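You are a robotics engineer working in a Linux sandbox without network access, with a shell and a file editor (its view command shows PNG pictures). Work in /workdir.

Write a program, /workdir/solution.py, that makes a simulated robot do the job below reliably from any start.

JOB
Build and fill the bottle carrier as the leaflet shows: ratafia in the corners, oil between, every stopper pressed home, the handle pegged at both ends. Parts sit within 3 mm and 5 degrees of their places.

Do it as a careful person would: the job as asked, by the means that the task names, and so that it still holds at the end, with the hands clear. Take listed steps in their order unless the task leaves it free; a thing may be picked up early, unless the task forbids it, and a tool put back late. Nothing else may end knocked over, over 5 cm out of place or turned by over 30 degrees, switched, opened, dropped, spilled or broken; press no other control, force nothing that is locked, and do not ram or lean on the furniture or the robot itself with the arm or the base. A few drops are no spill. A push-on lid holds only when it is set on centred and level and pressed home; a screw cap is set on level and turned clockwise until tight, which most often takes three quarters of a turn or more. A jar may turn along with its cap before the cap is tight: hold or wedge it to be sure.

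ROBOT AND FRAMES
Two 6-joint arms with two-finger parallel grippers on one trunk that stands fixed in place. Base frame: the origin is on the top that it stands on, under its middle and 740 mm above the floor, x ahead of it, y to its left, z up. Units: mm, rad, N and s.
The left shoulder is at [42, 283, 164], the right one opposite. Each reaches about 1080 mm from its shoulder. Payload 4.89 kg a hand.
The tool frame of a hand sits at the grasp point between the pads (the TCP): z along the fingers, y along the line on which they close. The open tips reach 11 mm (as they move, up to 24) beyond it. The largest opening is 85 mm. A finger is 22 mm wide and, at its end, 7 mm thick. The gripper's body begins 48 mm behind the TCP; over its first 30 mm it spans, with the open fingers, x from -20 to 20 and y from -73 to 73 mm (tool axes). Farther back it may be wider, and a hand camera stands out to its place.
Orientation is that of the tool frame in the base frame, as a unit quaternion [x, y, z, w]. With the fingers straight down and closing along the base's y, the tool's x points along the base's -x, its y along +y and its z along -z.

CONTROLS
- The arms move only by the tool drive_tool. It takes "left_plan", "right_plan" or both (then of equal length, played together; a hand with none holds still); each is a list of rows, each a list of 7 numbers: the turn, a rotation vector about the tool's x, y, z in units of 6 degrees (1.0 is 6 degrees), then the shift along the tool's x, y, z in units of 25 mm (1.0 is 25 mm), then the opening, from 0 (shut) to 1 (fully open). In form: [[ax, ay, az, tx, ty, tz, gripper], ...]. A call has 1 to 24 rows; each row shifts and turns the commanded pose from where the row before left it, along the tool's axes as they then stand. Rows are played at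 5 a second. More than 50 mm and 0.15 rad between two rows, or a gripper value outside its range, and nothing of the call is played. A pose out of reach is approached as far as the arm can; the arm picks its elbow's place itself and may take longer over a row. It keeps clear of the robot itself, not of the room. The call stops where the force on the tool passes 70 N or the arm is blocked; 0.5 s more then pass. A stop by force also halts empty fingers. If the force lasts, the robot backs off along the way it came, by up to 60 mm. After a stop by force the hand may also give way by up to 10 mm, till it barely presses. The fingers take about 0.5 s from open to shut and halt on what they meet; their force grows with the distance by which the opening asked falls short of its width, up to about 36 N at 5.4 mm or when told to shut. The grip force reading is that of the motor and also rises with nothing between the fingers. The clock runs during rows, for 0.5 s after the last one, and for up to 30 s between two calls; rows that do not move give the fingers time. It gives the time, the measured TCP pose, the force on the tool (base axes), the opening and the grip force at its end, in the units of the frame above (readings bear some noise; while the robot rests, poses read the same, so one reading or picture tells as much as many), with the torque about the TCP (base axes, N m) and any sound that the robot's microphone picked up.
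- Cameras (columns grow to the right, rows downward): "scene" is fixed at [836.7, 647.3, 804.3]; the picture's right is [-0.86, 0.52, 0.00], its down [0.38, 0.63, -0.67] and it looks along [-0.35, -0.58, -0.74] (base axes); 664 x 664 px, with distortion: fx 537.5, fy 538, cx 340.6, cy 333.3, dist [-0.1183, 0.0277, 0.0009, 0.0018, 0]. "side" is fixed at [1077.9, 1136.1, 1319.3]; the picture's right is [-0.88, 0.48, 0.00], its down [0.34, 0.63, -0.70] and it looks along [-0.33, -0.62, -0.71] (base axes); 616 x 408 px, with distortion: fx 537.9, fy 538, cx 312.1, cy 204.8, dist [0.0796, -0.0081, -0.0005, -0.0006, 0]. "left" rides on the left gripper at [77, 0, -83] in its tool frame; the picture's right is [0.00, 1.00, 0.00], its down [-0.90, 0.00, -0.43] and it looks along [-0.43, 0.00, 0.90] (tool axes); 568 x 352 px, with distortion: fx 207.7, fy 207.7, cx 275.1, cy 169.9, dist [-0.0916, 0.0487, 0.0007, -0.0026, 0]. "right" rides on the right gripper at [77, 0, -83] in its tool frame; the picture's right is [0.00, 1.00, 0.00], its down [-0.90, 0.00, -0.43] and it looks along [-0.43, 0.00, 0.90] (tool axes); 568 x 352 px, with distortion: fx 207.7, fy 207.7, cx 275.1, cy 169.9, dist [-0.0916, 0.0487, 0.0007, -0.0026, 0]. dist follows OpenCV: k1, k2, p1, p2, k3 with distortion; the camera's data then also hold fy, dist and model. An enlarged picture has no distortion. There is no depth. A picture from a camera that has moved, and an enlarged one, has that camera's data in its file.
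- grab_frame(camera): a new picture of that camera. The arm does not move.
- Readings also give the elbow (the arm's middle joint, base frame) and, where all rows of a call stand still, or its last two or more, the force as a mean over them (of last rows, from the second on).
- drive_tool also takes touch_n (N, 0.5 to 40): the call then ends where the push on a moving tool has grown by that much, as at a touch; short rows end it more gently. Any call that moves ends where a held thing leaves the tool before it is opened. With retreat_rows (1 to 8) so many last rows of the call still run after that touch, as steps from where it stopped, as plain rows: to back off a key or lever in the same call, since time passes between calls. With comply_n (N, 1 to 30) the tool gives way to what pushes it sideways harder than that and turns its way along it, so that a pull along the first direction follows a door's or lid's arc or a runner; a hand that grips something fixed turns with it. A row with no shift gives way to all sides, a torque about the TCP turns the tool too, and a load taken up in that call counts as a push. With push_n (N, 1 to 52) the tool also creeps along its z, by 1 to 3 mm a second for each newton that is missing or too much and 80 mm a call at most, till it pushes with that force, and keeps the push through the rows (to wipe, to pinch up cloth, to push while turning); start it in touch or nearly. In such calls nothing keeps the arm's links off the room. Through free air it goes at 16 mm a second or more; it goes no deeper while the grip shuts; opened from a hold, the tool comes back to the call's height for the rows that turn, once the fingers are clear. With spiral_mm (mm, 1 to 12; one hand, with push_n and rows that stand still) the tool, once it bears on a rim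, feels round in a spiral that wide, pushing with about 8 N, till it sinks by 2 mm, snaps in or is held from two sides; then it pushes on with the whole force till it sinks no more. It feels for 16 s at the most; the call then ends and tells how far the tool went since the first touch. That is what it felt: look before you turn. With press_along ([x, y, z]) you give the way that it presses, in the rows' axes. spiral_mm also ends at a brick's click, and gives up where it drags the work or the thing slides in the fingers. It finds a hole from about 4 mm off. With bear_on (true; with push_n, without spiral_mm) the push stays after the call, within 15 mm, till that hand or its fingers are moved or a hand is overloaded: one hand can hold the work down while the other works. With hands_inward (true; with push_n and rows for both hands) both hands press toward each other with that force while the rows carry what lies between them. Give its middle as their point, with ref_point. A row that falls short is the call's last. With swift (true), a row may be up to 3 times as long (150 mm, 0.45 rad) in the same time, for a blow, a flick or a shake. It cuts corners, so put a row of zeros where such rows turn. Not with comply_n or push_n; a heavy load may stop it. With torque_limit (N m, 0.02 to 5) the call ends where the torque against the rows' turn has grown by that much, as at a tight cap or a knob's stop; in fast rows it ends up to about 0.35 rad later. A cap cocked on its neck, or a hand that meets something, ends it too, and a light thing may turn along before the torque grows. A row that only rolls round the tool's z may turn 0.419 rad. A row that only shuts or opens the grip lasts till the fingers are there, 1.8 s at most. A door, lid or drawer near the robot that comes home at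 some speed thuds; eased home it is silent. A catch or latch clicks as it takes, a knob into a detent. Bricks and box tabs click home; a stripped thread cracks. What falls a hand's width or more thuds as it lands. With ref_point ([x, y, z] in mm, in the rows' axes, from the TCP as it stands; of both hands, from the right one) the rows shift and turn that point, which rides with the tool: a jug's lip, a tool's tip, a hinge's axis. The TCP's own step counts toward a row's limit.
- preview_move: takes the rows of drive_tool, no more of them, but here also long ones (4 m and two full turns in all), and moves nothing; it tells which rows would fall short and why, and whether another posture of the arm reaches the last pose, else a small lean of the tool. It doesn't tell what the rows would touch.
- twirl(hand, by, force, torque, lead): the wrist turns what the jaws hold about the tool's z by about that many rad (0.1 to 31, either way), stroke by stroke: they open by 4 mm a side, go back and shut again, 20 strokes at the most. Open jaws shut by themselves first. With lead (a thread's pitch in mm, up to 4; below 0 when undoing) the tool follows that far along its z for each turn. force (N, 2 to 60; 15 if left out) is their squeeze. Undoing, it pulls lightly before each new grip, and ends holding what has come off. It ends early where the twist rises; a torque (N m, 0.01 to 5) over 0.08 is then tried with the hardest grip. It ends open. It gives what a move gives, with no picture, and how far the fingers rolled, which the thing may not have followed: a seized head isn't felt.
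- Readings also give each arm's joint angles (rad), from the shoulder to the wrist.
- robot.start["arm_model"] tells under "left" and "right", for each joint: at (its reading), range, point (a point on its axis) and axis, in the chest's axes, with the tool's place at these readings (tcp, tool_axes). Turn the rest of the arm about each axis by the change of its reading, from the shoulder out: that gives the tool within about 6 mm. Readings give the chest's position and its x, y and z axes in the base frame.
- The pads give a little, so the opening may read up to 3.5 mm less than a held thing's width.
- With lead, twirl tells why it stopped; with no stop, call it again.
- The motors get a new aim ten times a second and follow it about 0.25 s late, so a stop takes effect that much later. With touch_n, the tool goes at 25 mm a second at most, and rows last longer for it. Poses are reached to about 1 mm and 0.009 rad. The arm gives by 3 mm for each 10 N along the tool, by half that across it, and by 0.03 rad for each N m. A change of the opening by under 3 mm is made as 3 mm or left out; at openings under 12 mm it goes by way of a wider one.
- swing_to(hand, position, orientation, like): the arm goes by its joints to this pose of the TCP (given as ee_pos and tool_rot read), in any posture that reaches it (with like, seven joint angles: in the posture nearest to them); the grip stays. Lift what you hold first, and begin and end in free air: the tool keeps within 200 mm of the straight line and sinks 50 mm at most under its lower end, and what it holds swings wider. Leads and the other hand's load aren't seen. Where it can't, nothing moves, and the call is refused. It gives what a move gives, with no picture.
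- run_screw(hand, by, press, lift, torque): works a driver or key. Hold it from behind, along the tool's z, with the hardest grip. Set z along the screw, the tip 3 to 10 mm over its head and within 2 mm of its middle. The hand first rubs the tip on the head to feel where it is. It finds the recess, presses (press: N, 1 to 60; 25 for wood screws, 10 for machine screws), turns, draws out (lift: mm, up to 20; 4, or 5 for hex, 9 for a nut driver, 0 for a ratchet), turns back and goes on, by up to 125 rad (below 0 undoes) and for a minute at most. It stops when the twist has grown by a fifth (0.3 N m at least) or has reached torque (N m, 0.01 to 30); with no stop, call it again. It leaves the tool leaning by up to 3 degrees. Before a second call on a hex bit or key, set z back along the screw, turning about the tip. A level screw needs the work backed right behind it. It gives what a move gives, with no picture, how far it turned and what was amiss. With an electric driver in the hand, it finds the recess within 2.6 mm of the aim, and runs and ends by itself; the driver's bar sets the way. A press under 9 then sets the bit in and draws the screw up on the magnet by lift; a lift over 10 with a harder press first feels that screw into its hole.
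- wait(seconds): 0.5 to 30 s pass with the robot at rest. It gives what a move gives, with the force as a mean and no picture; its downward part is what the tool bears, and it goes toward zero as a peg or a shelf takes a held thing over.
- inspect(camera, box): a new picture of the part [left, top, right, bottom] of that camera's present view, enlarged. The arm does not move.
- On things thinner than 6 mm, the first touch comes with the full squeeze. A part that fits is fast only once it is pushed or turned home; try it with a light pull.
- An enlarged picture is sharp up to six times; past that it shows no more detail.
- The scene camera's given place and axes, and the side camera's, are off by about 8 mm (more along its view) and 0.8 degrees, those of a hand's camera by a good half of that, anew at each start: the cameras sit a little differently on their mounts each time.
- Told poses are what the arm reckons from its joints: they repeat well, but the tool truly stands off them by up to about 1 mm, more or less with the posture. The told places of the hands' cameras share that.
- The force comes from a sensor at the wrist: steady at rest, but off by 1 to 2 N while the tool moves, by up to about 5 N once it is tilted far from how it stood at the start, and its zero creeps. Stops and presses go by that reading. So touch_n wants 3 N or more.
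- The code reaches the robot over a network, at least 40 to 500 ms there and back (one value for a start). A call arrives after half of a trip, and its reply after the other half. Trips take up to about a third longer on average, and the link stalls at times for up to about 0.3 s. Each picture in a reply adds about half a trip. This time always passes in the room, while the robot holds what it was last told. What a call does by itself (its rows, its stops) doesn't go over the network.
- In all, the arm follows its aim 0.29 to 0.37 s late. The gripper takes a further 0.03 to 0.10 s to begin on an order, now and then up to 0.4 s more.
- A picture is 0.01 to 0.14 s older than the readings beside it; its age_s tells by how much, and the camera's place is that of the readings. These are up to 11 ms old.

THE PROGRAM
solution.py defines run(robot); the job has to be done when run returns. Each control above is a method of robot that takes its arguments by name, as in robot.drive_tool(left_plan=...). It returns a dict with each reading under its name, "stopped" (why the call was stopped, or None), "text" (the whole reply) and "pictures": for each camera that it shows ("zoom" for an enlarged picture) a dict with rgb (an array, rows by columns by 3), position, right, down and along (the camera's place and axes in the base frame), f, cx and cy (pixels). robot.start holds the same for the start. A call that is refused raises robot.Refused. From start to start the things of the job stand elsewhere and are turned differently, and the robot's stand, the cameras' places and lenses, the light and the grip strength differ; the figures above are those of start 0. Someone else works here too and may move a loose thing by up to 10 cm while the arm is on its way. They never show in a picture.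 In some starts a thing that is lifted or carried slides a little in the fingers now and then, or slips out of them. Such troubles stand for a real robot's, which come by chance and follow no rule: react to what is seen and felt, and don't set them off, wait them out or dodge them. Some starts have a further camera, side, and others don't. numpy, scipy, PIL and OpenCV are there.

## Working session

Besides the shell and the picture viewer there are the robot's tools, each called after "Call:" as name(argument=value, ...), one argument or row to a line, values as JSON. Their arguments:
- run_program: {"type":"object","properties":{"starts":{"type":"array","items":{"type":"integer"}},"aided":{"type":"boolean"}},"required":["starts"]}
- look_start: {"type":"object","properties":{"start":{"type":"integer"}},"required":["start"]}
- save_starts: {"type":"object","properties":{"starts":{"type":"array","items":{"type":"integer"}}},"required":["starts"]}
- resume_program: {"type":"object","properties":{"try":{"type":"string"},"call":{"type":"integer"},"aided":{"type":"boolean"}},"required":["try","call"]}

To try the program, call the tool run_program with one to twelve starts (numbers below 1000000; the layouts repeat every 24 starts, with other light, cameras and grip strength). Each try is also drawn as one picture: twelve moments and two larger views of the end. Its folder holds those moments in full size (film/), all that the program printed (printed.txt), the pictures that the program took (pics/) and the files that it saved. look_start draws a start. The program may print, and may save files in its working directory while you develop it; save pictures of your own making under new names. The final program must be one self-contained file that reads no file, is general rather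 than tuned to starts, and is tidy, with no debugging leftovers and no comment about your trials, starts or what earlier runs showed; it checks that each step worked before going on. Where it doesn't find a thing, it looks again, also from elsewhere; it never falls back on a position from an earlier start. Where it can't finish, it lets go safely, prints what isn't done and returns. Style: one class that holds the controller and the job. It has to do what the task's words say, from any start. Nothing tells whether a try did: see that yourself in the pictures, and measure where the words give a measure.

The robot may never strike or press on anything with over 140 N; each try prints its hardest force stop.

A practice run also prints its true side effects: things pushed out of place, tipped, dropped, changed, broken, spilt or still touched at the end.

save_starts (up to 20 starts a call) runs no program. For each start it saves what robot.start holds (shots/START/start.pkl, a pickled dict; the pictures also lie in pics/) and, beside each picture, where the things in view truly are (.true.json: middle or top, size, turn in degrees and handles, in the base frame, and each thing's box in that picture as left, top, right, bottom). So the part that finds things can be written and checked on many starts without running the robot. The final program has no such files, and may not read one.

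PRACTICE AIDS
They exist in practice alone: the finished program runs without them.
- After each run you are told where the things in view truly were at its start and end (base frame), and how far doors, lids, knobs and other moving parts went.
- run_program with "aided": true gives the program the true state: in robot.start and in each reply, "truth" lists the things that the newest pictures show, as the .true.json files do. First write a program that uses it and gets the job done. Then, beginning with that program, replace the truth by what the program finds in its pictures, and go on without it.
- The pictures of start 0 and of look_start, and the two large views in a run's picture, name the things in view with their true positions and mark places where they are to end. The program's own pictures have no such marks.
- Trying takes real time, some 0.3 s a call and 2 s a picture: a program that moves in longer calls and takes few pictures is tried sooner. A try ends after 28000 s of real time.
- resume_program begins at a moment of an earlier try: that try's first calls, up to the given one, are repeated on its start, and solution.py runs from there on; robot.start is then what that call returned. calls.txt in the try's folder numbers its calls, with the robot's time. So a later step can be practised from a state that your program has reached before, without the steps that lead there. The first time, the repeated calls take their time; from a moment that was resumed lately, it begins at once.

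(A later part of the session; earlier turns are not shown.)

```bash
cd /workdir; cat dev/p6_*.py
```

```text
    # ------------------------------------------------------------ finding the things

    def scan(self, spots_and_headings, pad_views=None):
        """Wide pictures from high above the table, by each empty hand in turn on its own side."""
        views = []
        for hand, side in zip(HANDS, SIDES):
            if self.load[hand]:
                continue
            self.park(self.other(hand))
            for x, y, heading in spots_and_headings:
                poses = self.route(hand, hand_pose([x, side * y, HIGH], side * heading * DEG), self.rival(hand))
                if poses:
                    self.glide(hand, poses, OPEN)
                    views.append(self.snap(hand, WIDE_BOX))
                    if pad_views is not None and y > 200:
                        pad_views.append(self.snap(hand, PADS_BOX))
            self.park(hand)
        return views

    def calibrate_cameras(self, views, pad_views):
        """Finds how each camera really sits on its hand."""
        own = lambda some, hand: [view for view in some if view.hand == hand]
        for view in pad_views:
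            view.blockers = []
        for hand in HANDS:
            for view in own(pad_views, hand):
                view.pose = CAMERA
            self.mount[hand] = inv(fit(PADS, np.eye(4), own(pad_views, hand), [13, 13, 13, 0, 0, 0]).pose) @ CAMERA
        for view in views + pad_views:
            view.pose = view.tool @ self.mount[view.hand]
        for carrier, _ in spots("carrier", views, TABLE, table_top(views), POST, 2):
            mounts = {hand: calibrate(self.mount[hand], own(pad_views, hand), own(views, hand), carrier) for hand in HANDS}
            if all(mount is not None for mount in mounts.values()):
                self.mount = mounts
                return True
        return False

    def take_stock(self, views):
        """Renews the list of things from wide pictures; returns whether all that is needed is there."""
        self.table = table_top(views) if self.table is None else self.table
        bases = [b for arm in self.arms.values() for b in placed(flat(*arm.points[0][:2]), [drum(85, 0, 100)])]
        for kind in ("leaflet", "carrier"):
            for pose in find(kind, views, TABLE, self.table, POST + bases, 1):
                if not self.all_of(kind):
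                    self.things.append(Bag(kind=kind, pose=pose, where="fixed"))
                for thing in self.all_of(kind, "fixed"):
                    change = yaw_of(pose) - yaw_of(thing.pose)
                    self.place(thing, pose @ turn(Z * (wrap(change, SIGNS[kind].period) - change)))
            for view in views:
                view.blockers += self.blocks_of("leaflet")
        if not self.all_of("leaflet") or not self.all_of("carrier"):
            return False
        self.carrier = self.all_of("carrier")[0]
        self.walls = WALLS if abs(yaw_of(self.all_of("leaflet")[0].pose)) < np.pi / 2 else FAR_WALLS
        old = [t for t in self.things if t.where == "table"]
        self.things = [t for t in self.things if t.where != "table"]
        complete = True
        for kind in ("handle", "long divider", "short divider", "cork", "bottle", "peg"):
            needed = sum(seat.kind == kind for seat in self.seats) - len(self.all_of(kind))
            known = self.obstacles(skip=self.all_of(HOLDERS.get(kind))) + bases
            poses = find(kind, views, TABLE, self.table, known, needed) if needed else []
            for pose in poses:
                self.things.append(Bag(kind=kind, pose=pose, where="table", oil=kind == "bottle" and holds_oil(views, pose)))
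            for pose in poses if kind in HOLDERS else ():
                if all(apart(pose, holder.pose) > 10 for holder in self.all_of(HOLDERS[kind])):
                    self.things.append(Bag(kind=HOLDERS[kind], pose=flat(*pose[:2, 3], yaw_of(pose)), where="fixed"))
            unseen = [t for t in old if t.kind == kind and all(apart(t.pose, pose) > 15 for pose in poses)]
            self.things += unseen[:needed - len(poses)]
            complete &= len(self.all_of(kind)) == sum(seat.kind == kind for seat in self.seats)
        return complete

    def survey(self):
        """Looks the whole table over, and again from other places if something is missing."""
        first = self.carrier is None
        pad_views = [] if first else None
        views = self.scan([(440, 280, h) for h in (120, 0, -120)] + [(440, 130, h) for h in (-179, -60, 60)], pad_views)
        calibrated = not first or self.calibrate_cameras(views, pad_views)
        if calibrated and self.take_stock(views):
            return
        x = 330 if self.carrier is None else np.clip(self.carrier.pose[0, 3] + 70, 270, 540)
        views += self.scan([(x, 110, h) for h in (90, -30, -150)] + [(x, 260, h) for h in (-170, -50, 70)])
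        if calibrated or self.calibrate_cameras(views, pad_views):
            self.take_stock(views)
        if self.carrier is None:
            raise Trouble("the carrier or the leaflet was not found")

    def place(self, thing, pose):
        """Notes a thing's new pose; what sits in the carrier goes with it."""
        for inside in self.things if thing is self.carrier else ():
            if inside.where == "carrier":
                inside.pose = pose @ inv(thing.pose) @ inside.pose
        thing.pose = pose

    def in_the_way(self, thing):
        """The blocks that may hide a thing."""
        held = [b for hand in HANDS if self.load[hand] and self.load[hand] is not thing
                for b in placed(self.tool(hand) @ self.load[hand].grip, SHAPES[self.load[hand].kind].blocks)]
        return self.obstacles(skip=[thing]) + held

    def measure(self, hand, thing, span=None, view=None):
        """Fits a thing to a close picture; it must be about where it was expected."""
        part = SHAPES[thing.kind]
        view = view or self.look(hand, apply(thing.pose, part.skin), 12)
        span = HANDLING[thing.kind].loose if span is None else span
        result = fit(part, thing.pose, [view], span, blockers=self.in_the_way(thing))
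        if result.share < 0.5 or result.count < 20:
            self.things = [t for t in self.things if t is not thing or t.where != "table"]
            raise Trouble(f"the {thing.kind} is not where it should be")
        self.place(thing, result.pose)

    def measure_grip(self, hand, views):
        """Fits the held part to pictures."""
        thing, tool = self.load[hand], self.tool(hand)
        part, span = SHAPES[thing.kind], HANDLING[thing.kind].held
        pinch = apply(inv(thing.grip), [0, 0, tip_reach(self.width(hand)) - 10])
        across = apply(inv(thing.grip), Y) - apply(inv(thing.grip), 0 * Y)
        if not span[5]:
            thing.grip = thing.grip @ turn(Z * np.arctan2(-across[0], across[1]))
        result = fit(part, tool @ thing.grip, views, span, pivot=pinch, blockers=self.obstacles())
        if result.share < 0.45 or result.count < 20:
            raise Trouble(f"the {thing.kind} was not seen in the fingers")
        thing.grip = inv(tool) @ result.pose

    # ------------------------------------------------------------ taking

    def ease_of(self, hand, pose, width, skip, way, carried=None):
        """How good a pose is, with the straight way from it: ample room first, then a natural posture."""
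        poses = [shift(*way * t) @ pose for t in (1, 0.6, 0.3, 0)]
        room = self.room(hand, poses, width, self.obstacles(skip), carried, enough=1.0)
        if room <= 1.0:
            return -np.inf
        base, wrist = abs(self.posture(hand, pose)[[0, -1]])
        return 10 * min(room, 14) ** 0.5 - 1.5 * wrist - 6 * base - 40 * max(wrist - 2.75, 0) - 10 * tilt_of(pose)

    def best_grasp(self, hand, thing, pose, grasps=None):
        """The ease of the best grasp on a thing at that pose, and the grasp."""
        way = HANDLING[thing.kind]
        options = [(self.ease_of(hand, pose @ grasp, way.opening, [thing], Z * way.hover) - 0.1 * k * (way.thick < 6), k, grasp)
                   for k, grasp in enumerate(grasps or way.grasps)]
        return max(options)[::2]

    def best_target(self, hand, grip, seat):
        """The ease of the best way round in which the hand puts a part into its seat, and that place."""
        way, pose = HANDLING[seat.kind], self.carrier.pose @ seat.pose
        back = -36 * pose[:3, 0] if seat.kind == "peg" else 60 * Z
        skip = [self.bottle_under(seat)] if seat.kind == "cork" else []
        options = [(self.ease_of(hand, pose @ spin @ inv(grip), way.thick + 8, skip, back), k, seat.pose @ spin)
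                   for k, spin in enumerate(way.turns)]
        return max(options)[::2]

    def bottle_under(self, seat):
        return next(s.part for s in self.seats if s.kind == "bottle" and apart(s.pose, seat.pose) < 1)

    def suiting(self, seat):
        return [thing for thing in self.all_of(seat.kind, "table") if thing.oil == seat.oil]

    def hands_for(self, seat):
        return self.peg_hands(self.carrier.pose @ seat.pose, 4) if seat.kind == "peg" else HANDS

    def choose(self, seat):
        """The hand, the part and the grasp that serve a seat best, or None."""
        options = []
        for hand in self.hands_for(seat):
            for thing in self.suiting(seat):
                ease, grasp = self.best_grasp(hand, thing, thing.pose)
                if ease > -np.inf:
                    options.append((ease + self.best_target(hand, inv(grasp), seat)[0], len(options), hand, thing, grasp))
        return max(options)[2:] if options and max(options)[0] > -np.inf else None

    def pick(self, hand, thing, grasp):
        """Looks at a thing once more, takes it and lifts it clear."""
        way = HANDLING[thing.kind]
        if self.jaws[hand] != way.opening:
            self.set_jaws(hand, way.opening)
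        self.travel(hand, shift(z=way.hover) @ thing.pose @ grasp)
        self.measure(hand, thing)
        goal = thing.pose @ grasp
        self.move(hand, shift(z=32) @ goal)
        self.settle(hand, shift(z=32) @ goal, 0.8)
        if self.feel(hand, -Z * 32, 6, 5):
            raise Trouble(f"the fingers met something on the way to the {thing.kind}")
        self.settle(hand, goal, 0.8)
        grip = inv(self.tool(hand)) @ thing.pose
        self.set_jaws(hand, 0)
        if not -4.2 < self.width(hand) - way.thick < 2.5:
            self.set_jaws(hand, way.opening)
            raise Trouble(f"the fingers did not close on the {thing.kind}")
        thing.grip = shift(y=-(grip @ grasp)[1, 3]) @ grip
        thing.where, self.load[hand] = "hand", thing
        self.move(hand, shift(z=35) @ self.aim[hand], pace=12)

    def let_go(self, hand, where, width, back):
        """Opens the fingers and draws them back."""
        thing, self.load[hand] = self.load[hand], None
        thing.where = where
        self.place(thing, self.tool(hand) @ thing.grip)
        self.set_jaws(hand, width)
        self.move(hand, shift(*back) @ self.aim[hand], pace=15)

    # ------------------------------------------------------------ making room

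    def free_places(self, thing, yaws, margin):
        """Poses on the bare table, the nearest to the thing's own first."""
        blocks, points = self.obstacles([thing]), SHAPES[thing.kind].skin
        points = points[::len(points) // 400 + 1]
        arm = np.linalg.norm(points[:, :2], axis=1).max()
        steps = [(x, y, yaw) for x in range(-260, 261, 20) for y in range(-260, 261, 20) for yaw in yaws]
        for x, y, yaw in sorted(steps, key=lambda step: np.hypot(*step[:2]) + arm * abs(step[2])):
            pose = flat(thing.pose[0, 3] + x, thing.pose[1, 3] + y, yaw_of(thing.pose) + yaw, -points[:, 2].min())
            near = [b for b in blocks if apart(b[0], pose) < arm + margin + np.linalg.norm(b[1])]
            if within(self.table, pose[:2, 3]) > arm + 10 and distance_to(near + POST, apply(pose, points)).min() > margin:
                yield pose

    def set_down(self, hand, pose):
        """Puts what the hand holds on the table."""
        thing = self.load[hand]
        way = HANDLING[thing.kind]
        self.travel(hand, shift(z=35) @ pose @ inv(thing.grip))
        self.settle(hand, shift(z=35) @ pose @ inv(thing.grip))
        self.feel(hand, -Z * 41, 4, 3)
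        self.let_go(hand, "fixed" if thing is self.carrier else "table", way.opening, Z * way.hover)
        self.place(thing, flat(*thing.pose[:2, 3], yaw_of(thing.pose), pose[2, 3]))
        self.measure(hand, thing)

    def relocate(self, thing, grasps, places):
        """Moves a thing to the first of the places that a hand can take it to; returns whether there was one."""
        holds = [(self.best_grasp(hand, thing, thing.pose, [grasp])[0], k, hand, grasp)
                 for k, grasp in enumerate(grasps) for hand in HANDS]
        holds = sorted((hold for hold in holds if hold[0] > -np.inf), reverse=True)
        for pose in places if holds else ():
            for _, _, hand, grasp in holds:
                if self.best_grasp(hand, thing, pose, [grasp])[0] > -np.inf:
                    self.pick(hand, thing, grasp)
                    self.set_down(hand, pose)
                    return True
        return False

    def peg_hands(self, place, margin):
        """The hands that have room to put a peg into that place."""
        tall, low = POST + self.walls + self.blocks_of("leaflet"), POST + self.blocks_of("rack", "tray", "stand")
        grasp = HANDLING["peg"].grasps[0]
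        way = [place @ shift(-back, 0, up) @ grasp for back, up in ((0, 0), (36, 0), (45, 60), (60, 150))]
        return [hand for hand in HANDS
                if self.room(hand, way, 30, tall, enough=margin) > margin and abs(self.posture(hand, way[0])[-1]) < 2.9
                and self.room(hand, way[:2], 30, low, apply(inv(grasp), SHAPES["peg"].skin)) > 2]

    def make_room(self):
        """Moves the empty carrier if the hands could not get at its two ends."""
        will_do = lambda carrier, margin: all(self.peg_hands(carrier @ seat.pose, margin) for seat in self.seats[-2:])
        if not will_do(self.carrier.pose, 10):
            places = self.free_places(self.carrier, np.arange(-90, 91, 15) * DEG, 12)
            if not self.relocate(self.carrier, HANDLING["carrier"].grasps, (p for p in places if will_do(p, 20))):
                raise Trouble("there is no room to work at the carrier's ends")

    def bring_to_hand(self, seat):
        """Moves a part that no hand can take as it lies, or a bottle that stands in its way."""
        hands = self.hands_for(seat)
        for thing in self.suiting(seat):
            if thing.kind == "peg":
                places = self.free_places(thing, np.arange(-180, 180, 30) * DEG, 25)
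                handy = (p for p in places if any(self.best_grasp(hand, thing, p)[0] > 15 for hand in hands))
                if self.relocate(thing, PEG_PINCHES, handy):
                    return
        for thing in self.suiting(seat):
            for bottle in sorted(self.all_of("bottle", "table"), key=lambda b: apart(b.pose, thing.pose)):
                away = (p for p in self.free_places(bottle, [0], 40) if apart(p, thing.pose) > 170)
                if 0 < apart(bottle.pose, thing.pose) < 150 and self.relocate(bottle, HANDLING["bottle"].grasps, away):
                    return
        raise Trouble(f"no {seat.kind} was found within reach")

    # ------------------------------------------------------------ putting

    def watch(self, hand, points, normal):
        """Takes the free hand to where its camera sees the points best, facing along the normal."""
        free, everything = self.other(hand), self.obstacles()
        blocks = self.obstacles(skip=[self.carrier]) + placed(self.tool(hand), hand_blocks(self.width(hand)) + CAMERA_BODY)
        options = []
        for heading in np.arange(-180, 180, 20) * DEG:
            for lean, distance in ((30 * DEG, 340), (15 * DEG, 340), (30 * DEG, 450)):
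                pose = self.facing(free, points.mean(axis=0), distance, heading, lean)
                if self.room(free, [pose], OPEN, everything, rival=self.rival(free)) > 20:
                    seen = 1 - hidden((pose @ self.mount[free])[:3, 3], points, blocks).mean()
                    square = min(abs(np.cos(heading) * normal[0] + np.sin(heading) * normal[1]), 0.8)
                    effort = abs(self.posture(free, pose) - self.angles(free)).sum()
                    options.append((3 * seen + 2 * square + lean - distance / 500 - 0.06 * effort, len(options), pose))
        for _, _, pose in sorted(options, reverse=True)[:6]:
            poses = self.route(free, pose, self.rival(free))
            if poses:
                self.glide(free, poses)
                if self.jaws[free] != OPEN:
                    self.set_jaws(free, OPEN)
                return True
        return False

    def sight(self, hand, watched):
        """Measures the carrier and the part that hangs over it, with the free hand's camera too if it watches."""
        shape, held = SHAPES["carrier"], apply(self.tool(hand), self.carried(hand))
        self.measure(hand, self.carrier)
        views = [self.look(hand, held, 12)]
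        if watched:
            view = self.look(self.other(hand), np.vstack([apply(self.carrier.pose, shape.skin), held[held[:, 2] < 150]]), 8)
            span = [3, 3, 2, 0.2 * DEG, 0.2 * DEG, 0.5 * DEG]
            seen = fit(shape, self.carrier.pose, [view], span, (0, 0, RIM), self.in_the_way(self.carrier))
            if seen.share > 0.4 and seen.count > 60:
                view.pose = self.carrier.pose @ inv(seen.pose) @ view.pose
                views.append(view)
        self.measure_grip(hand, views)

    def over(self, hand, target, way):
        """The tool's pose that holds the part that way (base axes) off its place in the carrier."""
        return shift(*way) @ self.carrier.pose @ target @ inv(self.load[hand].grip)

    def short_of(self, hand, target, back=Z):
        """How far the held part still is from its place."""
        return back @ (self.tool(hand) @ self.load[hand].grip - self.carrier.pose @ target)[:3, 3]

    def slide_in(self, hand, target, back, depth, slack, offsets, tip=(0, 0, 0)):
        """Moves the held part into its place against the direction back; returns whether it got there.

        Where its tip meets the rim, it draws back and tries the next offset.
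        """
        across = unit(np.cross(back, (self.carrier.pose @ target)[:3, 1]))
        for first, second in offsets:
            goal = self.over(hand, target, back * (depth + 3) + across * first + np.cross(back, across) * second)
            self.move(hand, goal, pace=8)
            self.settle(hand, goal, 0.4, apply(self.load[hand].grip, tip), back)
            if not self.feel(hand, -back * 8, 4, 1.5) or self.short_of(hand, target, back) < depth - 3:
                self.feel(hand, -back * (self.short_of(hand, target, back) + 3), 6, min(4, depth / 8))
            short = self.short_of(hand, target, back)
            if short < slack:
                return True
            self.move(hand, shift(*back * (depth + 7 - short)) @ self.aim[hand], pace=10)
        return False

    def put_board(self, hand, seat, target):
        """Slides a divider or the handle down into its grooves."""
        depth = RIM - seat.pose[2, 3]
        self.travel(hand, self.over(hand, target, Z * (depth + 22)))
        ends = SHAPES[seat.kind].skin[SHAPES[seat.kind].skin[:, 2] < 40]
        place = self.carrier.pose @ target
        watched = self.watch(hand, apply(shift(z=depth + 10) @ place, ends), place[:3, 1])
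        self.sight(hand, watched)
        for offsets in OFFSETS:
            self.move(hand, self.over(hand, target, Z * (depth + 7)))
            self.sight(hand, watched)
            if self.slide_in(hand, target, Z, depth, 2, offsets):
                return self.let_go(hand, "carrier", HANDLING[seat.kind].thick + 12, Z * 70)
        raise Trouble(f"the {seat.kind} does not go in")

    def put_bottle(self, hand, seat, target):
        for offsets in OFFSETS:
            self.travel(hand, self.over(hand, target, Z * (BOTTLE_HEIGHT + 18)))
            self.sight(hand, False)
            self.move(hand, self.over(hand, target, Z * (BOTTLE_HEIGHT + 8)))
            self.move(hand, self.over(hand, target, Z * (RIM + 6)), pace=15)
            if self.slide_in(hand, target, Z, RIM - FLOOR, 4, 2 * offsets[1:]):
                return self.let_go(hand, "carrier", 38, Z * 70)
        raise Trouble("the bottle does not go in")

    def put_cork(self, hand, seat, target):
        """Sets a cork into its bottle's mouth."""
        bottle = self.bottle_under(seat)
        on_bottle = lambda: inv(self.carrier.pose) @ flat(*bottle.pose[:2, 3], yaw_of(self.carrier.pose @ target), seat.pose[2, 3])
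        for offsets in OFFSETS:
            self.travel(hand, self.over(hand, on_bottle(), Z * (SHANK + 36)))
            view = self.look(hand, np.vstack([apply(self.tool(hand), self.carried(hand)), bottle.pose[:3, 3] + Z * 95]), 14)
            self.measure_grip(hand, [view])
            mouth = fit(MOUTH, flat(*bottle.pose[:2, 3], 0, FLOOR), [view], [5, 5, 0, 0, 0, 0], blockers=self.in_the_way(bottle))
            if mouth.share < 0.5 or mouth.count < 30:
                raise Trouble("the bottle's mouth was not seen")
            bottle.pose = mouth.pose
            if self.slide_in(hand, on_bottle(), Z, SHANK, 5, 1.5 * offsets):
                return self.let_go(hand, "carrier", 36, Z * 24)
        raise Trouble("the cork does not go in")

    def press_cork(self, seat):
        """Presses a cork home with shut fingers and feels how high it stands then."""
        cork, top = seat.part, seat.pose[2, 3] + CORK_HEIGHT
        hand = min(HANDS, key=lambda h: np.linalg.norm((self.tool(h) - cork.pose)[:3, 3]))
        if self.jaws[hand]:
            self.set_jaws(hand, 0)
        above = hand_pose([*cork.pose[:2, 3], top + tip_reach(0) + 9], heading_of(self.aim[hand]))
        self.travel(hand, above)
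        for force in (34, 40):
            self.feel(hand, -Z * 12, 4, 1.5)
            self.feel(hand, -Z * 22, force, 2)
            height = self.tool(hand)[2, 3] - tip_reach(0)
            seat.pressed = abs(height - top) < (2.5 if self.read.get("heard") or force == 40 else 0.4)
            self.move(hand, shift(z=35 if seat.pressed else 0) @ above, pace=12)
            if seat.pressed:
                cork.pose = flat(*cork.pose[:2, 3], 0, seat.pose[2, 3])
                return
        raise Trouble("a cork does not go home")

    def put_peg(self, hand, seat, target):
        """Pushes a peg through its socket and the handle's leg until its head meets the socket."""
        outward = lambda: -(self.carrier.pose @ target)[:3, 0]
        for offsets in OFFSETS:
            self.travel(hand, self.over(hand, target, outward() * 60 + Z * 150))
            self.measure(hand, self.carrier)
            self.travel(hand, self.over(hand, target, outward() * 36))
            place = self.carrier.pose @ target
            view = self.look(hand, np.vstack([apply(self.tool(hand), self.carried(hand)), apply(place, X * 9)]), 10)
            self.measure_grip(hand, [view])
            hole = fit(HOLE, place, [view], [0, 3, 2.5, 0, 0, 0], blockers=self.in_the_way(self.carrier)[-2:])
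            aimed = inv(self.carrier.pose) @ hole.pose if hole.share > 0.4 else target
            if self.slide_in(hand, aimed, outward(), PIN_TIP - 9, 1.5, 1.5 * offsets, X * PIN_TIP):
                return self.let_go(hand, "carrier", 30, outward() * 25 + Z * 10)
        raise Trouble("the peg does not go in")

    # ------------------------------------------------------------ the job

    def fill(self, seat):
        """Puts a part into a seat."""
        for _ in range(4):
            if not any(self.load.values()):
                choice = self.choose(seat)
                self.pick(*choice) if choice else self.bring_to_hand(seat)
        if not any(self.load.values()):
            raise Trouble(f"no {seat.kind} can be taken")
        hand = next(hand for hand in HANDS if self.load[hand])
        thing = self.load[hand]
        put = {"bottle": self.put_bottle, "cork": self.put_cork, "peg": self.put_peg}.get(seat.kind, self.put_board)
        put(hand, seat, self.best_target(hand, thing.grip, seat)[1])
        seat.part = thing

    def lift_hands(self):
        """Takes both hands straight up, clear of everything on the table."""
        for hand in HANDS:
            hanging = 0 if self.load[hand] is None else self.carried(hand)[:, 2].max()
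            rise = max(290, 200 + hanging) - self.aim[hand][2, 3]
            if rise > 0:
                self.move(hand, shift(z=rise) @ self.aim[hand])

    def build(self):
        """Does what is still to do, in the leaflet's order."""
        if not any(seat.part for seat in self.seats) and not any(self.load.values()):
            self.make_room()
        for seat in self.seats:
            if seat.part is None:
                self.fill(seat)
            if seat.kind == "cork" and not seat.pressed:
                self.press_cork(seat)

    def work(self):
        for _ in range(TRIES):
            try:
                self.lift_hands()
                self.survey()
                self.build()
                break
            except Trouble as trouble:
                print("Trouble:", trouble)
        self.lift_hands()
        for hand in HANDS:
            self.park(hand)


def run(robot):
    CarrierJob(robot).work()
```

```bash
cd /workdir; cat dev/p3_*.py dev/p4_*.py; cat dev/sim.py; cat /tmp/t3.py; cat dev/x_dev.py
```

```text
# ---------------------------------------------------------------- fitting shapes to pictures

def make_view(picture, pose, blockers=()):
    """An undistorted picture with its camera's pose and the blocks that hide parts of it."""
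    return Bag(rgb=picture["rgb"], pose=pose, f=picture["f"], centre=np.array([picture["cx"], picture["cy"]]),
               blockers=list(blockers), slopes={})


def project(view, points):
    local = (points - view.pose[:3, 3]) @ view.pose[:3, :3]
    return view.centre + view.f * local[..., :2] / np.maximum(local[..., 2:], 1.0)


def in_picture(view, pixels, border=3):
    height, width = view.rgb.shape[:2]
    return ((pixels >= border) & (pixels < [width - 1 - border, height - 1 - border])).all(axis=-1)


def sample(image, pixels):
    where = pixels.astype(np.float32).reshape(-1, pixels.shape[-2], 2)
    values = cv2.remap(image, where, None, cv2.INTER_LINEAR, borderMode=cv2.BORDER_REPLICATE)
    return values.reshape(pixels.shape[:-1] + image.shape[2:])


def contrast(view, pixels, normals, blur, tone):
    """How strong an edge with each normal is at its pixels, relative to the brightness there."""
    key = round(blur, 1)
    if key not in view.slopes:
        smooth = cv2.GaussianBlur(view.rgb.astype(np.float32), (0, 0), key)
        level = cv2.GaussianBlur(smooth.mean(axis=2), (0, 0), 2 * key + 2)[..., None] + 20
        view.slopes[key] = [cv2.Scharr(smooth, -1, *d) * (key + 0.7) / (13 * level) for d in ((1, 0), (0, 1))]
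    across = sum(sample(image, pixels) * normals[..., k:k + 1] for k, image in enumerate(view.slopes[key]))
    return np.linalg.norm(across, axis=-1) / 1.5 if tone is None else np.maximum(-across @ tone, 0)


def outline(part, pose, view, blockers=()):
    """The edge samples of a part that a view shows: points on the part, and outward normals in the picture."""
    eye = apply(inv(pose), view.pose[:3, 3])
    edges = part.edges
    rays = unit(eye - edges[:, :3])
    front1, front2 = (edges[:, 6:9] * rays).sum(1) > 0, (edges[:, 9:12] * rays).sum(1) > 0
    crease = front1 & front2
    keep = ((front1 != front2) | (crease & (edges[:, 12] > 0))) & (abs((edges[:, 3:6] * rays).sum(1)) < 0.97)
    keep &= in_picture(view, project(view, apply(pose, edges[:, :3])), 5)
    edges, crease = edges[keep], crease[keep]
    outward = edges[:, 9:12] + edges[:, 6:9] * np.where(crease, -1, 1)[:, None]
    points = apply(pose, edges[:, :3])
    seen = ~hidden(eye, edges[:, :3] + 0.7 * (edges[:, 6:9] + edges[:, 9:12]), part.blocks)
    seen &= ~hidden(view.pose[:3, 3], points, view.blockers + list(blockers))
    pixels = project(view, points)
    along = unit(project(view, points + edges[:, 3:6] @ pose[:3, :3].T * 0.1) - pixels)
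    normals = np.c_[-along[:, 1], along[:, 0]]
    side = ((project(view, points + outward @ pose[:3, :3].T * 0.1) - pixels) * normals).sum(1)
    return edges[seen, :3], (normals * np.where(side < 0, -1, 1)[:, None])[seen]


def match(part, pose, view, reach, blockers=()):
    """The picture's edge next to each visible sample, within reach (pixels)."""
    points, normals = outline(part, pose, view, blockers)
    if not len(points):
        return Bag(points=points, normals=normals, pixels=normals, found=np.zeros(0, bool), offset=np.zeros(0))
    pixels = project(view, apply(pose, points))
    steps = np.arange(-np.ceil(reach) - 1, np.ceil(reach) + 1.1, 0.5)
    spots = pixels[:, None] + normals[:, None] * steps[:, None]
    along = np.c_[-normals[:, 1], normals[:, 0]][:, None] * 1.5
    profile = sum(contrast(view, spots + along * k, normals[:, None], 0.8, part.tone) for k in (-1, 0, 1)) / 3
    inner = profile[:, 1:-1]
    peaks = (inner >= profile[:, :-2]) & (inner > profile[:, 2:])
    best = (np.sqrt(inner) * peaks * np.exp(-(steps[1:-1] / reach) ** 2)).argmax(axis=1)
    before, top, after = (profile[np.arange(len(best)), best + k] for k in range(3))
    offset = steps[best + 1] + 0.25 * np.clip((before - after) / np.minimum(before - 2 * top + after, -1e-9), -1, 1)
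    found = (top > 0.06) & (top >= before) & (top >= after)
    return Bag(points=points, normals=normals, pixels=pixels + normals * offset[:, None], found=found, offset=offset)


def misfit(view, pose, matches):
    return ((matches.pixels - project(view, apply(pose, matches.points))) * matches.normals).sum(1)[matches.found]


def scale_of(view, pose, part):
    """Pixels for each mm at the part."""
    return view.f / np.linalg.norm(apply(pose, part.edges[:, :3].mean(axis=0)) - view.pose[:3, 3])


def sweep(part, pose, views, span, pivot, blockers, budget):
    """The pose on a grid of +-span round the given one whose edges agree best with the views."""
    arms = part.edges[:, :3] - pivot
    travel = span * np.r_[1, 1, 1, [np.linalg.norm(np.cross(axis, arms), axis=1).max() for axis in (X, Y, Z)]]
    pitch = 0.7
    while np.prod(2 * np.round(travel / pitch) + 1) > budget:
        pitch *= 1.1
    ticks = [np.linspace(-s, s, 2 * n + 1) if n else [0] for s, n in zip(span, np.round(travel / pitch).astype(int))]
    steps = np.stack(np.meshgrid(*ticks), -1).reshape(-1, 6)
    turns = Rotation.from_rotvec(steps[:, 3:]).as_matrix()
    score = np.zeros(len(steps))
    for view in views:
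        points, normals = outline(part, pose, view, blockers)
        if len(points) > 5:
            every = len(points) // 160 + 1
            tried = (points[::every] - pivot) @ turns.transpose(0, 2, 1) + steps[:, None, :3] + pivot
            blur = np.clip(0.45 * pitch * scale_of(view, pose, part), 0.8, 8)
            strength = contrast(view, project(view, apply(pose, tried)), normals[::every], blur, part.tone)
            score += np.tanh(strength / 0.2).sum(axis=1) * np.sqrt(every)
    score *= 1 - 0.04 * ((steps / np.maximum(span, 1e-9)) ** 2).max(axis=1)
    return pose @ shift(*pivot) @ nudge(steps[score.argmax()]) @ shift(*-pivot), pitch


def fit(part, guess, views, span, pivot=(0, 0, 0), blockers=(), budget=2500):
    """The part's pose within about +-span (shift, turn about the pivot, in its own axes) of the guess.

    Also gives the share of its edges that the pictures bear out, their count and the pose's covariance.
    """
    span, pivot = np.asarray(span, float), np.asarray(pivot, float)
    pose, pitch = sweep(part, guess, views, span, pivot, blockers, budget)
    free = span > 0
    prior = np.diag(1 / span[free] ** 2)
    about = lambda step: shift(*pivot) @ nudge(step) @ shift(*-pivot)
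    for reach in (max(1.5 * pitch, 1.5), max(0.7 * pitch, 0.9), 0.6, 0.4):
        scales = [scale_of(view, pose, part) for view in views]
        sets = [match(part, pose, view, max(1.8, reach * s), blockers) for view, s in zip(views, scales)]
        width = np.concatenate([np.full(m.found.sum(), max(0.6, 0.35 * reach * s)) for m, s in zip(sets, scales)])
        errors = lambda at: np.concatenate([misfit(view, at, m) for view, m in zip(views, sets)])
        error = errors(pose)
        slope = np.array([(error - errors(pose @ about(d * 1e-3))) * 1e3 for d in np.eye(6)[free]]).T
        step, drift = np.zeros(6), step_of(shift(*-pivot) @ inv(guess) @ pose @ shift(*pivot))[free]
        for _ in range(6):
            weight = 0.25 / (1 + ((error - slope @ step[free]) / width) ** 2) ** 2
            normal = slope.T @ (slope * weight[:, None]) + prior
            step[free] = np.linalg.solve(normal, slope.T @ (weight * error) - prior @ drift)
        pose = pose @ about(step)
    close = abs(errors(pose)) < 2 * width
    covariance = np.zeros((6, 6))
    covariance[np.ix_(free, free)] = np.linalg.inv(normal)
    return Bag(pose=pose, share=close.sum() / max(1, sum(len(m.points) for m in sets)), count=close.sum(),
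               covariance=covariance)


def calibrate(mount, pad_views, views, carrier):
    """The camera's pose on its hand that best explains its pictures of the pads and of the carrier."""
    part, scale = SHAPES["carrier"], np.array([1, 1, 1, 0.01, 0.01, 0.01])
    fits = [fit(part, carrier, [view], [12, 12, 0, 0, 0, 4 * DEG]) for view in views]
    sights = [(view, f.pose) for view, f in zip(views, fits) if f.count > 100 and f.share > 0.5]
    for reach in (5, 3, 3):
        pads = [(view, match(PADS, view.tool, view, reach)) for view in pad_views]
        rims = [(view, match(part, pose, view, 2)) for view, pose in sights]

        def errors(step):
            for view in pad_views + views:
                view.pose = view.tool @ mount @ nudge(step[:6] * scale)
            at = carrier @ flat(step[6], step[7], step[8] / 100)
            return np.concatenate([misfit(view, view.tool, m) / 2 for view, m in pads]
                                  + [misfit(view, at, m) for view, m in rims] + [step / 20])

        step = optimize.least_squares(errors, np.zeros(9), loss="cauchy", f_scale=0.5).x
        errors(step)
        mount, carrier = mount @ nudge(step[:6] * scale), carrier @ flat(step[6], step[7], step[8] / 100)
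        sights = [(view, carrier) for view, _ in sights]
    return mount if len(sights) > 1 else None


# ---------------------------------------------------------------- searching the table

TABLE = np.array([[-60.0, -600.0], [740.0, 600.0]])


def level_grid(corners, z, pitch):
    return np.stack(np.meshgrid(*(np.arange(a, b, pitch) for a, b in corners.T), [z], indexing="ij"), -1)[:, :, 0]


def tints(view):
    """A picture's colours as log ratios to the bare table's, which is the greenest large area in it."""
    if not hasattr(view, "tints"):
        logs = np.log(view.rgb.astype(np.float32) + 8)
        pixels = project(view, level_grid(TABLE, 0, 8))
        colours = sample(logs, pixels)[in_picture(view, pixels)]
        warmth = colours[:, 0] - colours[:, 1]
        view.tints = logs - np.median(colours[abs(warmth - np.percentile(warmth, 20)) < 0.06], axis=0)
    return view.tints


def colours_at(views, points):
    """How light, how warm and how yellow most of the views show the points."""
    layers = []
    for view in views:
        pixels = project(view, points)
        covered = np.zeros(view.rgb.shape[:2], np.uint8)
        for frame, half, _ in view.blockers:
            corners = apply(frame, np.array(list(np.ndindex(2, 2, 2))) * 2 * half - half)
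            if apply(inv(view.pose), corners)[:, 2].min() > 5:
                cv2.fillConvexPoly(covered, cv2.convexHull(project(view, corners).astype(np.int32)), 1)
        seen = in_picture(view, pixels) & (sample(covered, pixels) == 0)
        layers.append(np.where(seen[..., None], sample(tints(view), pixels), np.inf))
    layers = np.sort(np.stack(layers, -1))
    count = np.isfinite(layers).sum(axis=-1, keepdims=True)
    middle = sum(np.take_along_axis(layers, k, -1) for k in (np.maximum(count - 1, 0) // 2, count // 2)) / 2
    red, green, blue = np.moveaxis(np.nan_to_num(middle[..., 0], posinf=0), -1, 0)
    return Bag(light=red, warm=red - green, yellow=green - blue)


def ramp(value, low, high):
    return np.clip((value - low) / (high - low), 0, 1)


def pale_wood(c):
    return np.maximum(c.light + c.warm, -0.2) * ramp(c.yellow, 0.7, 0.45) * ramp(c.warm, 0.0, 0.25)


def brown(c):
    return 2.2 * np.clip(c.warm, 0, 0.42) * ramp(c.light, 0.7, 0.5) * ramp(c.yellow, 0.5, 0.3)


def paper(c):
    return ramp(c.light, 0.1, 0.6) * ramp(c.warm, 0.4, 0.3) * ramp(c.yellow, 0.4, 0.2)


def lightness(c):
    return np.clip(c.light, -2, 0.3) + 2


def dots(*corners, count=12):
    """Points along the path through the corners."""
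    corners = np.array(corners, float)
    return np.vstack([np.linspace(a, b, count, endpoint=len(corners) == 2) for a, b in zip(corners, corners[1:])])


def outline_dots(x, y, count=8):
    return dots((x, y), (-x, y), (-x, -y), (x, -y), (x, y), count=count)


def arc(radius, start=0.0, length=2 * np.pi):
    angles = start + np.linspace(0, length, 10, endpoint=False)
    return radius * np.c_[np.cos(angles), np.sin(angles)]


def half_arcs(radius):
    return [arc(radius, k * np.pi / 2, np.pi) for k in range(4)]


def sign(colour, z, base, period, on, off, pitch=2.0):
    """How a part whose origin is at height base shows at height z: spots with the colour, and spots without."""
    return Bag(colour=colour, z=z, base=base, period=period, on=on, off=off, pitch=pitch)


def bar_sign(z, base, half, gap):
    on = [dots((0, 0), (s * (half - 24), 0), count=6) for s in SIDES]
    on += [dots((s * (half - 22), 0), (s * (half - 3), 0), count=5) for s in SIDES]
    off = [dots((-half, s * gap), (half, s * gap)) for s in SIDES]
    off.append(np.vstack([dots((s * (half + 6), 0), (s * (half + 13), 0), count=3) for s in SIDES]))
    return sign(pale_wood, z, base, np.pi, on, off)


SIGNS = {
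    "leaflet": sign(paper, 4, 0, 2 * np.pi, [dots((-7, 0), (-7, s * 202)) for s in SIDES],
                    [dots((7, -200), (7, 200), count=20)] + [dots((-5, s * 218), (-20, s * 232), count=4) for s in SIDES], 4),
    "carrier": sign(pale_wood, RIM, 0, np.pi, [outline_dots(81, 54.5)], [outline_dots(92, 65.5)]),
    "handle": bar_sign(176, 12, 92, 20),
    "long divider": bar_sign(60, 12, 76, 10),
    "short divider": bar_sign(60, 12, 50, 10),
    "cork": sign(pale_wood, 34, 6, 0, [arc(4), arc(10)], half_arcs(19)),
    "bottle": sign(lightness, BOTTLE_HEIGHT - 1, 0, 0, half_arcs(10.5), [arc(2), arc(5.5)], 1.5),
    "peg": sign(brown, 12, 9, 2 * np.pi, [outline_dots(6, 6, 2), dots((11, 0), (25, 0), count=5)],
                [dots((15, 10), (30, 10), (38, 0), (30, -10), (15, -10), count=3),
                 dots((8, 16), (-16, 16), (-16, -16), (8, -16), count=4)], 1.5),
}


def table_top(views):
    """The outline of the table, as far as the views show it."""
    grid = level_grid(TABLE, 0, 6)
    colours = colours_at(views, grid)
    bare = (colours.warm < 0.08) & (abs(colours.yellow) < 0.12) & (abs(colours.light) < 0.6) & (colours.light != 0)
    return cv2.convexHull(grid[ndimage.binary_opening(bare, iterations=3)][:, :2].astype(np.float32))


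def within(outline, point):
    """How far a point lies inside an outline."""
    return cv2.pointPolygonTest(outline, (float(point[0]), float(point[1])), True)


def spots(kind, views, corners, table, known, most):
    """The poses on the table, outside of the known blocks, at which the views look most like a part."""
    look = SIGNS[kind]
    grid = level_grid(corners, look.z, look.pitch)
    plan = look.colour(colours_at(views, grid)).astype(np.float32)
    on_table = cv2.fillConvexPoly(np.zeros(plan.shape, np.uint8), ((table - corners[0]) / look.pitch).astype(np.int32)[..., ::-1], 1)
    anchors = np.argwhere((plan > 0.3) & (on_table > 0))
    reach = max(np.linalg.norm(region, axis=1).max() for region in look.on) / look.pitch
    rows = []
    for yaw in np.linspace(0, look.period, int(look.period * reach / 1.3) + 1, endpoint=False):
        regions = [np.round(region @ turn(Z * yaw)[:2, :2].T / look.pitch).astype(int) for region in look.on + look.off]
        middles, weakest, strongest = anchors - regions[0][0], np.full(len(anchors), np.inf), np.zeros(len(anchors))
        for k, region in enumerate(regions):
            cells = middles[:, None] + region
            mean = plan.take(cells[..., 0] * plan.shape[1] + cells[..., 1], mode="clip").mean(axis=1)
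            weakest, strongest = (np.minimum(weakest, mean), strongest) if k < len(look.on) else (weakest, np.maximum(strongest, mean))
            keep = weakest - strongest > 0.3
            middles, weakest, strongest = middles[keep], weakest[keep], strongest[keep]
        rows.append(np.c_[corners[0] + middles * look.pitch, np.full(len(middles), yaw), weakest - strongest])
    rows, found = np.vstack(rows), []
    while len(rows) and len(found) < most:
        x, y, yaw, score = rows[rows[:, 3].argmax()]
        rows = rows[np.hypot(rows[:, 0] - x, rows[:, 1] - y) > 24]
        if within(table, (x, y)) > 5 and distance_to(known, np.array([[x, y, z] for z in (4, 30, 60)])).min() > 5:
            found.append((flat(x, y, yaw, look.base), score))
    return found


def holds_oil(views, bottle):
    points = apply(bottle, level_grid(np.array([[-6, -6], [7, 7]]), 75, 3))
    return np.median(colours_at(views, points).yellow) > 0.5


def best_views(views, pose, most=5):
    """The views that show a place from nearest by."""
    point = pose[:3, 3] + Z * 40
    showing = [view for view in views if in_picture(view, project(view, point), 15)
               and not hidden(view.pose[:3, 3], point[None], view.blockers)[0]]
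    return sorted(showing, key=lambda view: np.linalg.norm(view.pose[:3, 3] - point))[:most]


def find(kind, views, corners, table, known, most):
    """The poses of up to so many parts of a kind, the likeliest first."""
    found = []
    for pose, score in spots(kind, views, corners, table, known, most + 3):
        seen_in = best_views(views, pose)
        if seen_in:
            spin = 4 * DEG * (SIGNS[kind].period > 0) * (1 + 2 * (kind == "peg"))
            result = fit(SHAPES[kind], pose, seen_in, [6, 6, 0, 0, 0, spin], blockers=known, budget=600)
            if result.share > (0.4 if kind == "leaflet" else 0.58) and score * result.share > 0.28:
                found.append((score * result.share, result.pose))
    return [pose for _, pose in sorted(found, key=lambda item: -item[0])[:most]]


# offline kinematic dry run of the planning: python3 dev/sim.py [v] layouts...
exec(open('/workdir/dev/lib.py').read())
import copy,traceback
WORLDS=pickle.load(open('/workdir/dev/worlds.pkl','rb'))
def fit(part,guess,*a,**k): return Bag(pose=guess,share=1,count=100)
def why(j,hand,pose,width,skip=(),carried=None,rival=None,q=None):
    q=j.posture(hand,pose) if q is None else q
    if q is None: return 'no IK'
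    out=[]; pts=apply(pose,j.hand_skin(width)); m,r=j.spheres(hand,q); L=slice(0,-6)
    for name,bl in [('post',POST),('walls',j.walls)]+[(t.kind,placed(t.pose,SHAPES[t.kind].blocks)) for t in j.things if t.where!='hand' and not any(t is s for s in skip)]:
        a,b=distance_to(bl,pts).min(),(distance_to(bl,m[L])-r[L]).min()-2
        c=99 if carried is None else distance_to(bl,apply(pose,carried)).min()
        if min(a,b,c)<6: out.append(f'{name} h{a:.0f} a{b:.0f} c{c:.0f}')
    if rival is not None:
        g=(np.linalg.norm(m[:,None]-rival[0],axis=2)-r[:,None]-rival[1]).min()-12
        if g<6: out.append(f'rival {g:.0f}')
    return f'{np.round(q[[0,1,3,4,5,6]],1)} '+'; '.join(out)
class Sim(CarrierJob):
    def __init__(s,n,verbose=False,jitter=None):
        st=start(n%24); CarrierJob.__init__(s,Bag(start=st)); s.read=dict(st); s.n=n; s.v=verbose
        w=copy.deepcopy(WORLDS[n%24]); vars(s).update(w); s.carrier=s.all_of('carrier')[0]
        s.notes=[]; s.least=99; s.rows=0; s.target=None; s.checks=[]
    def say(s,*a):
        if s.v: print('   ',*a)
    def note(s,m): s.notes.append(m); s.say('NOTE',m)
    def drive(s,hand,poses,width=None,**o):
        s.jaws[hand]=s.jaws[hand] if width is None else width
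        q=s.angles(hand); rv=s.rival(hand); bl=s.obstacles(); worst=(99,None,None)
        for p in poses:
            q2=follow(s.arms[hand],q,p)
            if q2 is None: s.note(f'UNREACHABLE {hand} {P3(p)} in {sys._getframe(2).f_code.co_name}/{sys._getframe(3).f_code.co_name}'); break
            q=q2; m,r=s.spheres(hand,q); s.rows+=1
            c=min((distance_to(bl,m[:-6])-r[:-6]).min(),(np.linalg.norm(m[:,None]-rv[0],axis=2)-r[:,None]-rv[1]).min())
            if c<worst[0]: worst=(c,p,q)
            s.read.update({hand+'_ee_pos':p[:3,3],hand+'_tool_rot':Rotation.from_matrix(p[:3,:3]).as_quat(),hand+'_joint angles':q})
        if worst[0]<0: s.note(f'ARMHIT {hand} {worst[0]:.0f} in {sys._getframe(2).f_code.co_name}/{sys._getframe(3).f_code.co_name} '+why(s,hand,worst[1],s.jaws[hand],rival=rv,q=worst[2]))
        s.least=min(s.least,worst[0]); s.aim[hand]=poses[-1]
        t=s.load[hand] or s.target
        s.read[hand+'_width']=HANDLING[t.kind].thick if t and s.jaws[hand]==0 else s.jaws[hand]
    def feel(s,hand,way,force,pace=4):
        f=sys._getframe(1); name=f.f_code.co_name; L=f.f_locals; hit=False
        if name=='slide_in' and np.linalg.norm(way)>9: way=unit(way)*s.short_of(hand,L['target'],L['back']); hit=True
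        if name=='set_down': way=unit(way)*(np.linalg.norm(way)-6); hit=True
        if name=='press_cork': way=Z*(L['top']+tip_reach(0)-s.tool(hand)[2,3]); hit=True
        s.drive(hand,line(s.aim[hand],shift(*way)@s.aim[hand],10)); return hit
    def look(s,*a,**k): return Bag(pose=np.eye(4))
    def measure(s,*a,**k): pass
    def measure_grip(s,*a,**k): pass
    def survey(s):
        for h in HANDS: s.park(h)
    def pick(s,hand,thing,grasp):
        s.say('PICK',hand,thing.kind,P3(thing.pose),'heading %.0f lean %.0f'%(heading_of(thing.pose@grasp)/DEG,tilt_of(grasp)/DEG),'cpu %.0f'%time.process_time())
        s.target=thing
        try: CarrierJob.pick(s,hand,thing,grasp)
        finally: s.target=None
    def set_down(s,hand,pose):
        t=s.load[hand]; d=step_of(inv(t.pose)@pose); s.note(f'moved {t.kind} {np.linalg.norm(d[:2]):.0f}mm {d[5]/DEG:.0f}deg'); CarrierJob.set_down(s,hand,pose)
    def watch(s,*a):
        r=CarrierJob.watch(s,*a)
        if not r: s.note('NOWATCH '+s.load[a[0]].kind)
        return r
    def go(s):
        t=time.process_time(); err=''
        try: s.lift_hands(); s.survey(); s.build(); s.lift_hands(); s.survey()
        except Trouble as e:
            tb=traceback.extract_tb(e.__traceback__); err=f'FAIL {e} in '+'/'.join(f.name for f in tb[2:] )+f' seat {sum(x.part is not None for x in s.seats)}'
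            s.tb=e.__traceback__
            while s.tb.tb_next: s.tb=s.tb.tb_next
            s.loc=s.tb.tb_frame.f_locals
        print(s.n,err or 'ok','least %.0f rows %d cpu %.0f'%(s.least,s.rows,time.process_time()-t),s.notes,flush=True)
        return s
def _one(n): Sim(n,'v' in sys.argv).go()
if __name__=='__main__' and sys.argv[0].endswith('sim.py'):
    ns=[int(a) for a in sys.argv[1:] if a.isdigit()] or list(range(24))
    import multiprocessing as mp
    cv2.setNumThreads(1)
    with mp.Pool(2) as p: p.map(_one,ns,1)
exec(open('/workdir/dev/sim.py').read())
for n in map(int,sys.argv[1:]):
    j=Sim(n,True).go(); L=j.loc
    if 'goal' in L:
        h,g=L['hand'],L['goal']; c=j.carried(h); rv=j.rival(h)
        print('  start',P3(j.aim[h]),why(j,h,j.aim[h],j.jaws[h],carried=c,rival=rv,q=j.angles(h)))
        print('  goal ',P3(g),why(j,h,g,j.jaws[h],carried=c,rival=rv), 'other at',P3(j.aim[j.other(h)]))
        for way in j.ways(h,g)[:4]:
            for p,q in j.rows_along(h,way):
                r=j.clearance(h,p,q,j.obstacles(),j.jaws[h],c,rv)
                if r<4 and np.linalg.norm((p-way[0])[:3,3])>10: print('   way z%.0f'%way[1][2,3],P3(p),'%.0f'%r,why(j,h,p,j.jaws[h],carried=c,rival=rv,q=q)); break
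    elif 'seat' in L:
        for t in j.suiting(L['seat']):
            for h in HANDS:
                print('  ',h,t.kind,P3(t.pose),'target %.0f'%j.best_target(h,inv(HANDLING[t.kind].grasps[0]),L['seat'])[0],'grasp %.0f'%j.best_grasp(h,t,t.pose)[0],[why(j,h,t.pose@g,HANDLING[t.kind].opening,[t]) for g in HANDLING[t.kind].grasps[:2]])


# ================================================================ development logging
import zlib as _zl, base64 as _b64, pickle as _pk, time as _tm, traceback as _tb, os as _os
_J = Bag(job=None, n=0, fits=[], views={}, checks={})
def _P(p): return '(%.1f %.1f %.1f|%.1f t%.1f)' % (*p[:3, 3], yaw_of(p) / DEG, tilt_of(p) / DEG)
def _F(v, n=1): return '[' + ' '.join('%.*f' % (n, x) for x in v) + ']'
_LOG = open('log.txt', 'w')
def _say(*a): print('%6.1f #%d' % (_J.job.read['t'], _J.n), *a, file=_LOG, flush=True)
_print = print
def print(*a, **k):
    if not k: _say('PRINT', *a)
    _print(*a, **k)
class _Robot:
    def __init__(s, r): s.r = r; s.start = r.start; s.Refused = r.Refused
    def __getattr__(s, k):
        def f(**kw):
            _J.n += 1
            return getattr(s.r, k)(**kw)
        return f
_fit = fit
def fit(part, guess, views, span, pivot=(0, 0, 0), blockers=(), budget=2500):
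    r = _fit(part, guess, views, span, pivot, blockers, budget)
    if budget != 600 and part is not PADS and _J.job.carrier is not None:
        name = ([k for k in SHAPES if SHAPES[k] is part] + ['other'])[0]
        d = step_of(shift(*-np.array(pivot, float)) @ inv(guess) @ r.pose @ shift(*pivot))
        _say('  fit%d %s %s sh %.2f n %d d' % (len(_J.fits), name, [v.id for v in views], r.share, r.count), _F(d[:3]), _F(d[3:] / DEG), _P(r.pose))
        _J.fits.append(dict(kind=name, guess=guess, pose=r.pose, span=span, pivot=pivot, blockers=list(blockers), views=[(v.id, v.pose) for v in views]))
    return r
def _wrap(name, before=None, after=None):
    old = getattr(CarrierJob, name)
    def new(s, *a, **k):
        if before: before(s, *a, **k)
        r = old(s, *a, **k)
        if after: after(s, r, *a, **k)
        return r
    setattr(CarrierJob, name, new)
def _snap(s, v, *a):
    v.id = len(_J.views)
    _J.views[v.id] = dict(jpg=cv2.imencode('.jpg', v.rgb, [1, 97])[1], f=v.f, centre=v.centre, hand=v.hand, tool=v.tool, blockers=list(v.blockers), mount=s.mount[v.hand], call=_J.n)
_wrap('snap', after=_snap)
_wrap('drive', after=lambda s, r, h, p, width=None, **o: (r or o or width is not None) and _say('  drive', h, o, 'w', width, '->', s.width(h), _P(s.tool(h)), 'F', _F(s.force(h)), (r or '').replace('the force on the tool changed by as much as was asked; the commanded pose now lies on the row', 'TOUCH')[:(34 if r and 'as much as' in r else 200)], ''))
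_wrap('drive', after=lambda s, r, *a, **k: [_say('  EXTRA', k, s.read[k]) for k in s.read if k not in _KNOWN and not any(w in k for w in ('mean force', 'joints allow', 'stopped in row'))])
_KNOWN = {'t', 'text', 'stopped', 'pictures', 'chest position', 'chest axes', 'truth'} | {h + '_' + k for h in HANDS for k in ('ee_pos', 'tool_rot', 'force', 'torque', 'width', 'grasp_force', 'joint angles', 'elbow')}
def _state(j): return _pk.dumps({k: ({h: {a: (np.zeros(b.shape, 'u1') if a == 'rgb' else b) for a, b in v[h].items()} for h in HANDS} if k == 'lens' else v) for k, v in vars(j).items() if k not in ('robot', 'skins', 'read', 'lift_hands', 'survey', 'work')})
def _check(s, *a): _J.checks[_J.n] = _zl.compress(_state(s)); _say('CHECK')
_wrap('fill', before=_check)
_wrap('make_room', before=_check)
_wrap('lift_hands', before=_check)
_wrap('pick', after=_check)
_wrap('drive', after=lambda s, r, h, *a, **k: getattr(_J, 'g', None) is not None and _J.e.append(_F(step_of(inv(s.tool(h)) @ _J.g)[:3], 1)))
_wrap('settle', before=lambda s, h, g, *a: vars(_J).update(n0=_J.n, g=g, e=[]), after=lambda s, r, h, g, *a: _say('  settle', ''.join(_J.e[:-1]), _F(step_of(inv(s.tool(h)) @ g)[:3], 2), _F(step_of(inv(s.tool(h)) @ g)[3:] / DEG, 2)))
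_wrap('pick', before=lambda s, h, t, g: _say('PICK', h, t.kind, _P(t.pose), 'heading %.0f' % (heading_of(t.pose @ g) / DEG), 'cpu %.0f' % _tm.process_time()))
_wrap('watch', after=lambda s, r, h, *a: _say('  watch', r, _P(s.tool(s.other(h)))))
_wrap('slide_in', after=lambda s, r, h, t, b, *a: _say('  slide_in', r, 'short %.2f' % s.short_of(h, t, b)))
_wrap('take_stock', after=lambda s, r, *a: _say('STOCK', r, ' '.join(t.kind[:6] + _P(t.pose) for t in s.things if t.where == 'table' or t.kind in ('carrier', 'leaflet'))))
def run(robot):
    if '_RESUME' in globals():
        j = _J.job = CarrierJob.__new__(CarrierJob)
        vars(j).update(_pk.loads(_zl.decompress(_b64.b64decode(_RESUME[1]))), robot=_Robot(robot), skins={}, read=robot.start)
        _J.n = _RESUME[0]
        for old, new in zip(j.seats, seats()): old.pose = new.pose
        if '_patch' in globals(): _patch(j)
        _skip = {'lift_hands', 'survey'}
        for name in list(_skip):
            setattr(j, name, lambda name=name: delattr(j, name))
    else:
        j = _J.job = CarrierJob(_Robot(robot))
    try:
        j.work()
    except Exception:
        _say(_tb.format_exc()); _print(_tb.format_exc()[-500:])
    _pk.dump(dict(checks=_J.checks, fits=_J.fits, views=_J.views, things=j.things, mount=j.mount, table=j.table, job={k: v for k, v in vars(j).items() if k not in ('robot', 'skins', 'lift_hands', 'survey', 'work')}), open('dev.pkl', 'wb'))
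```

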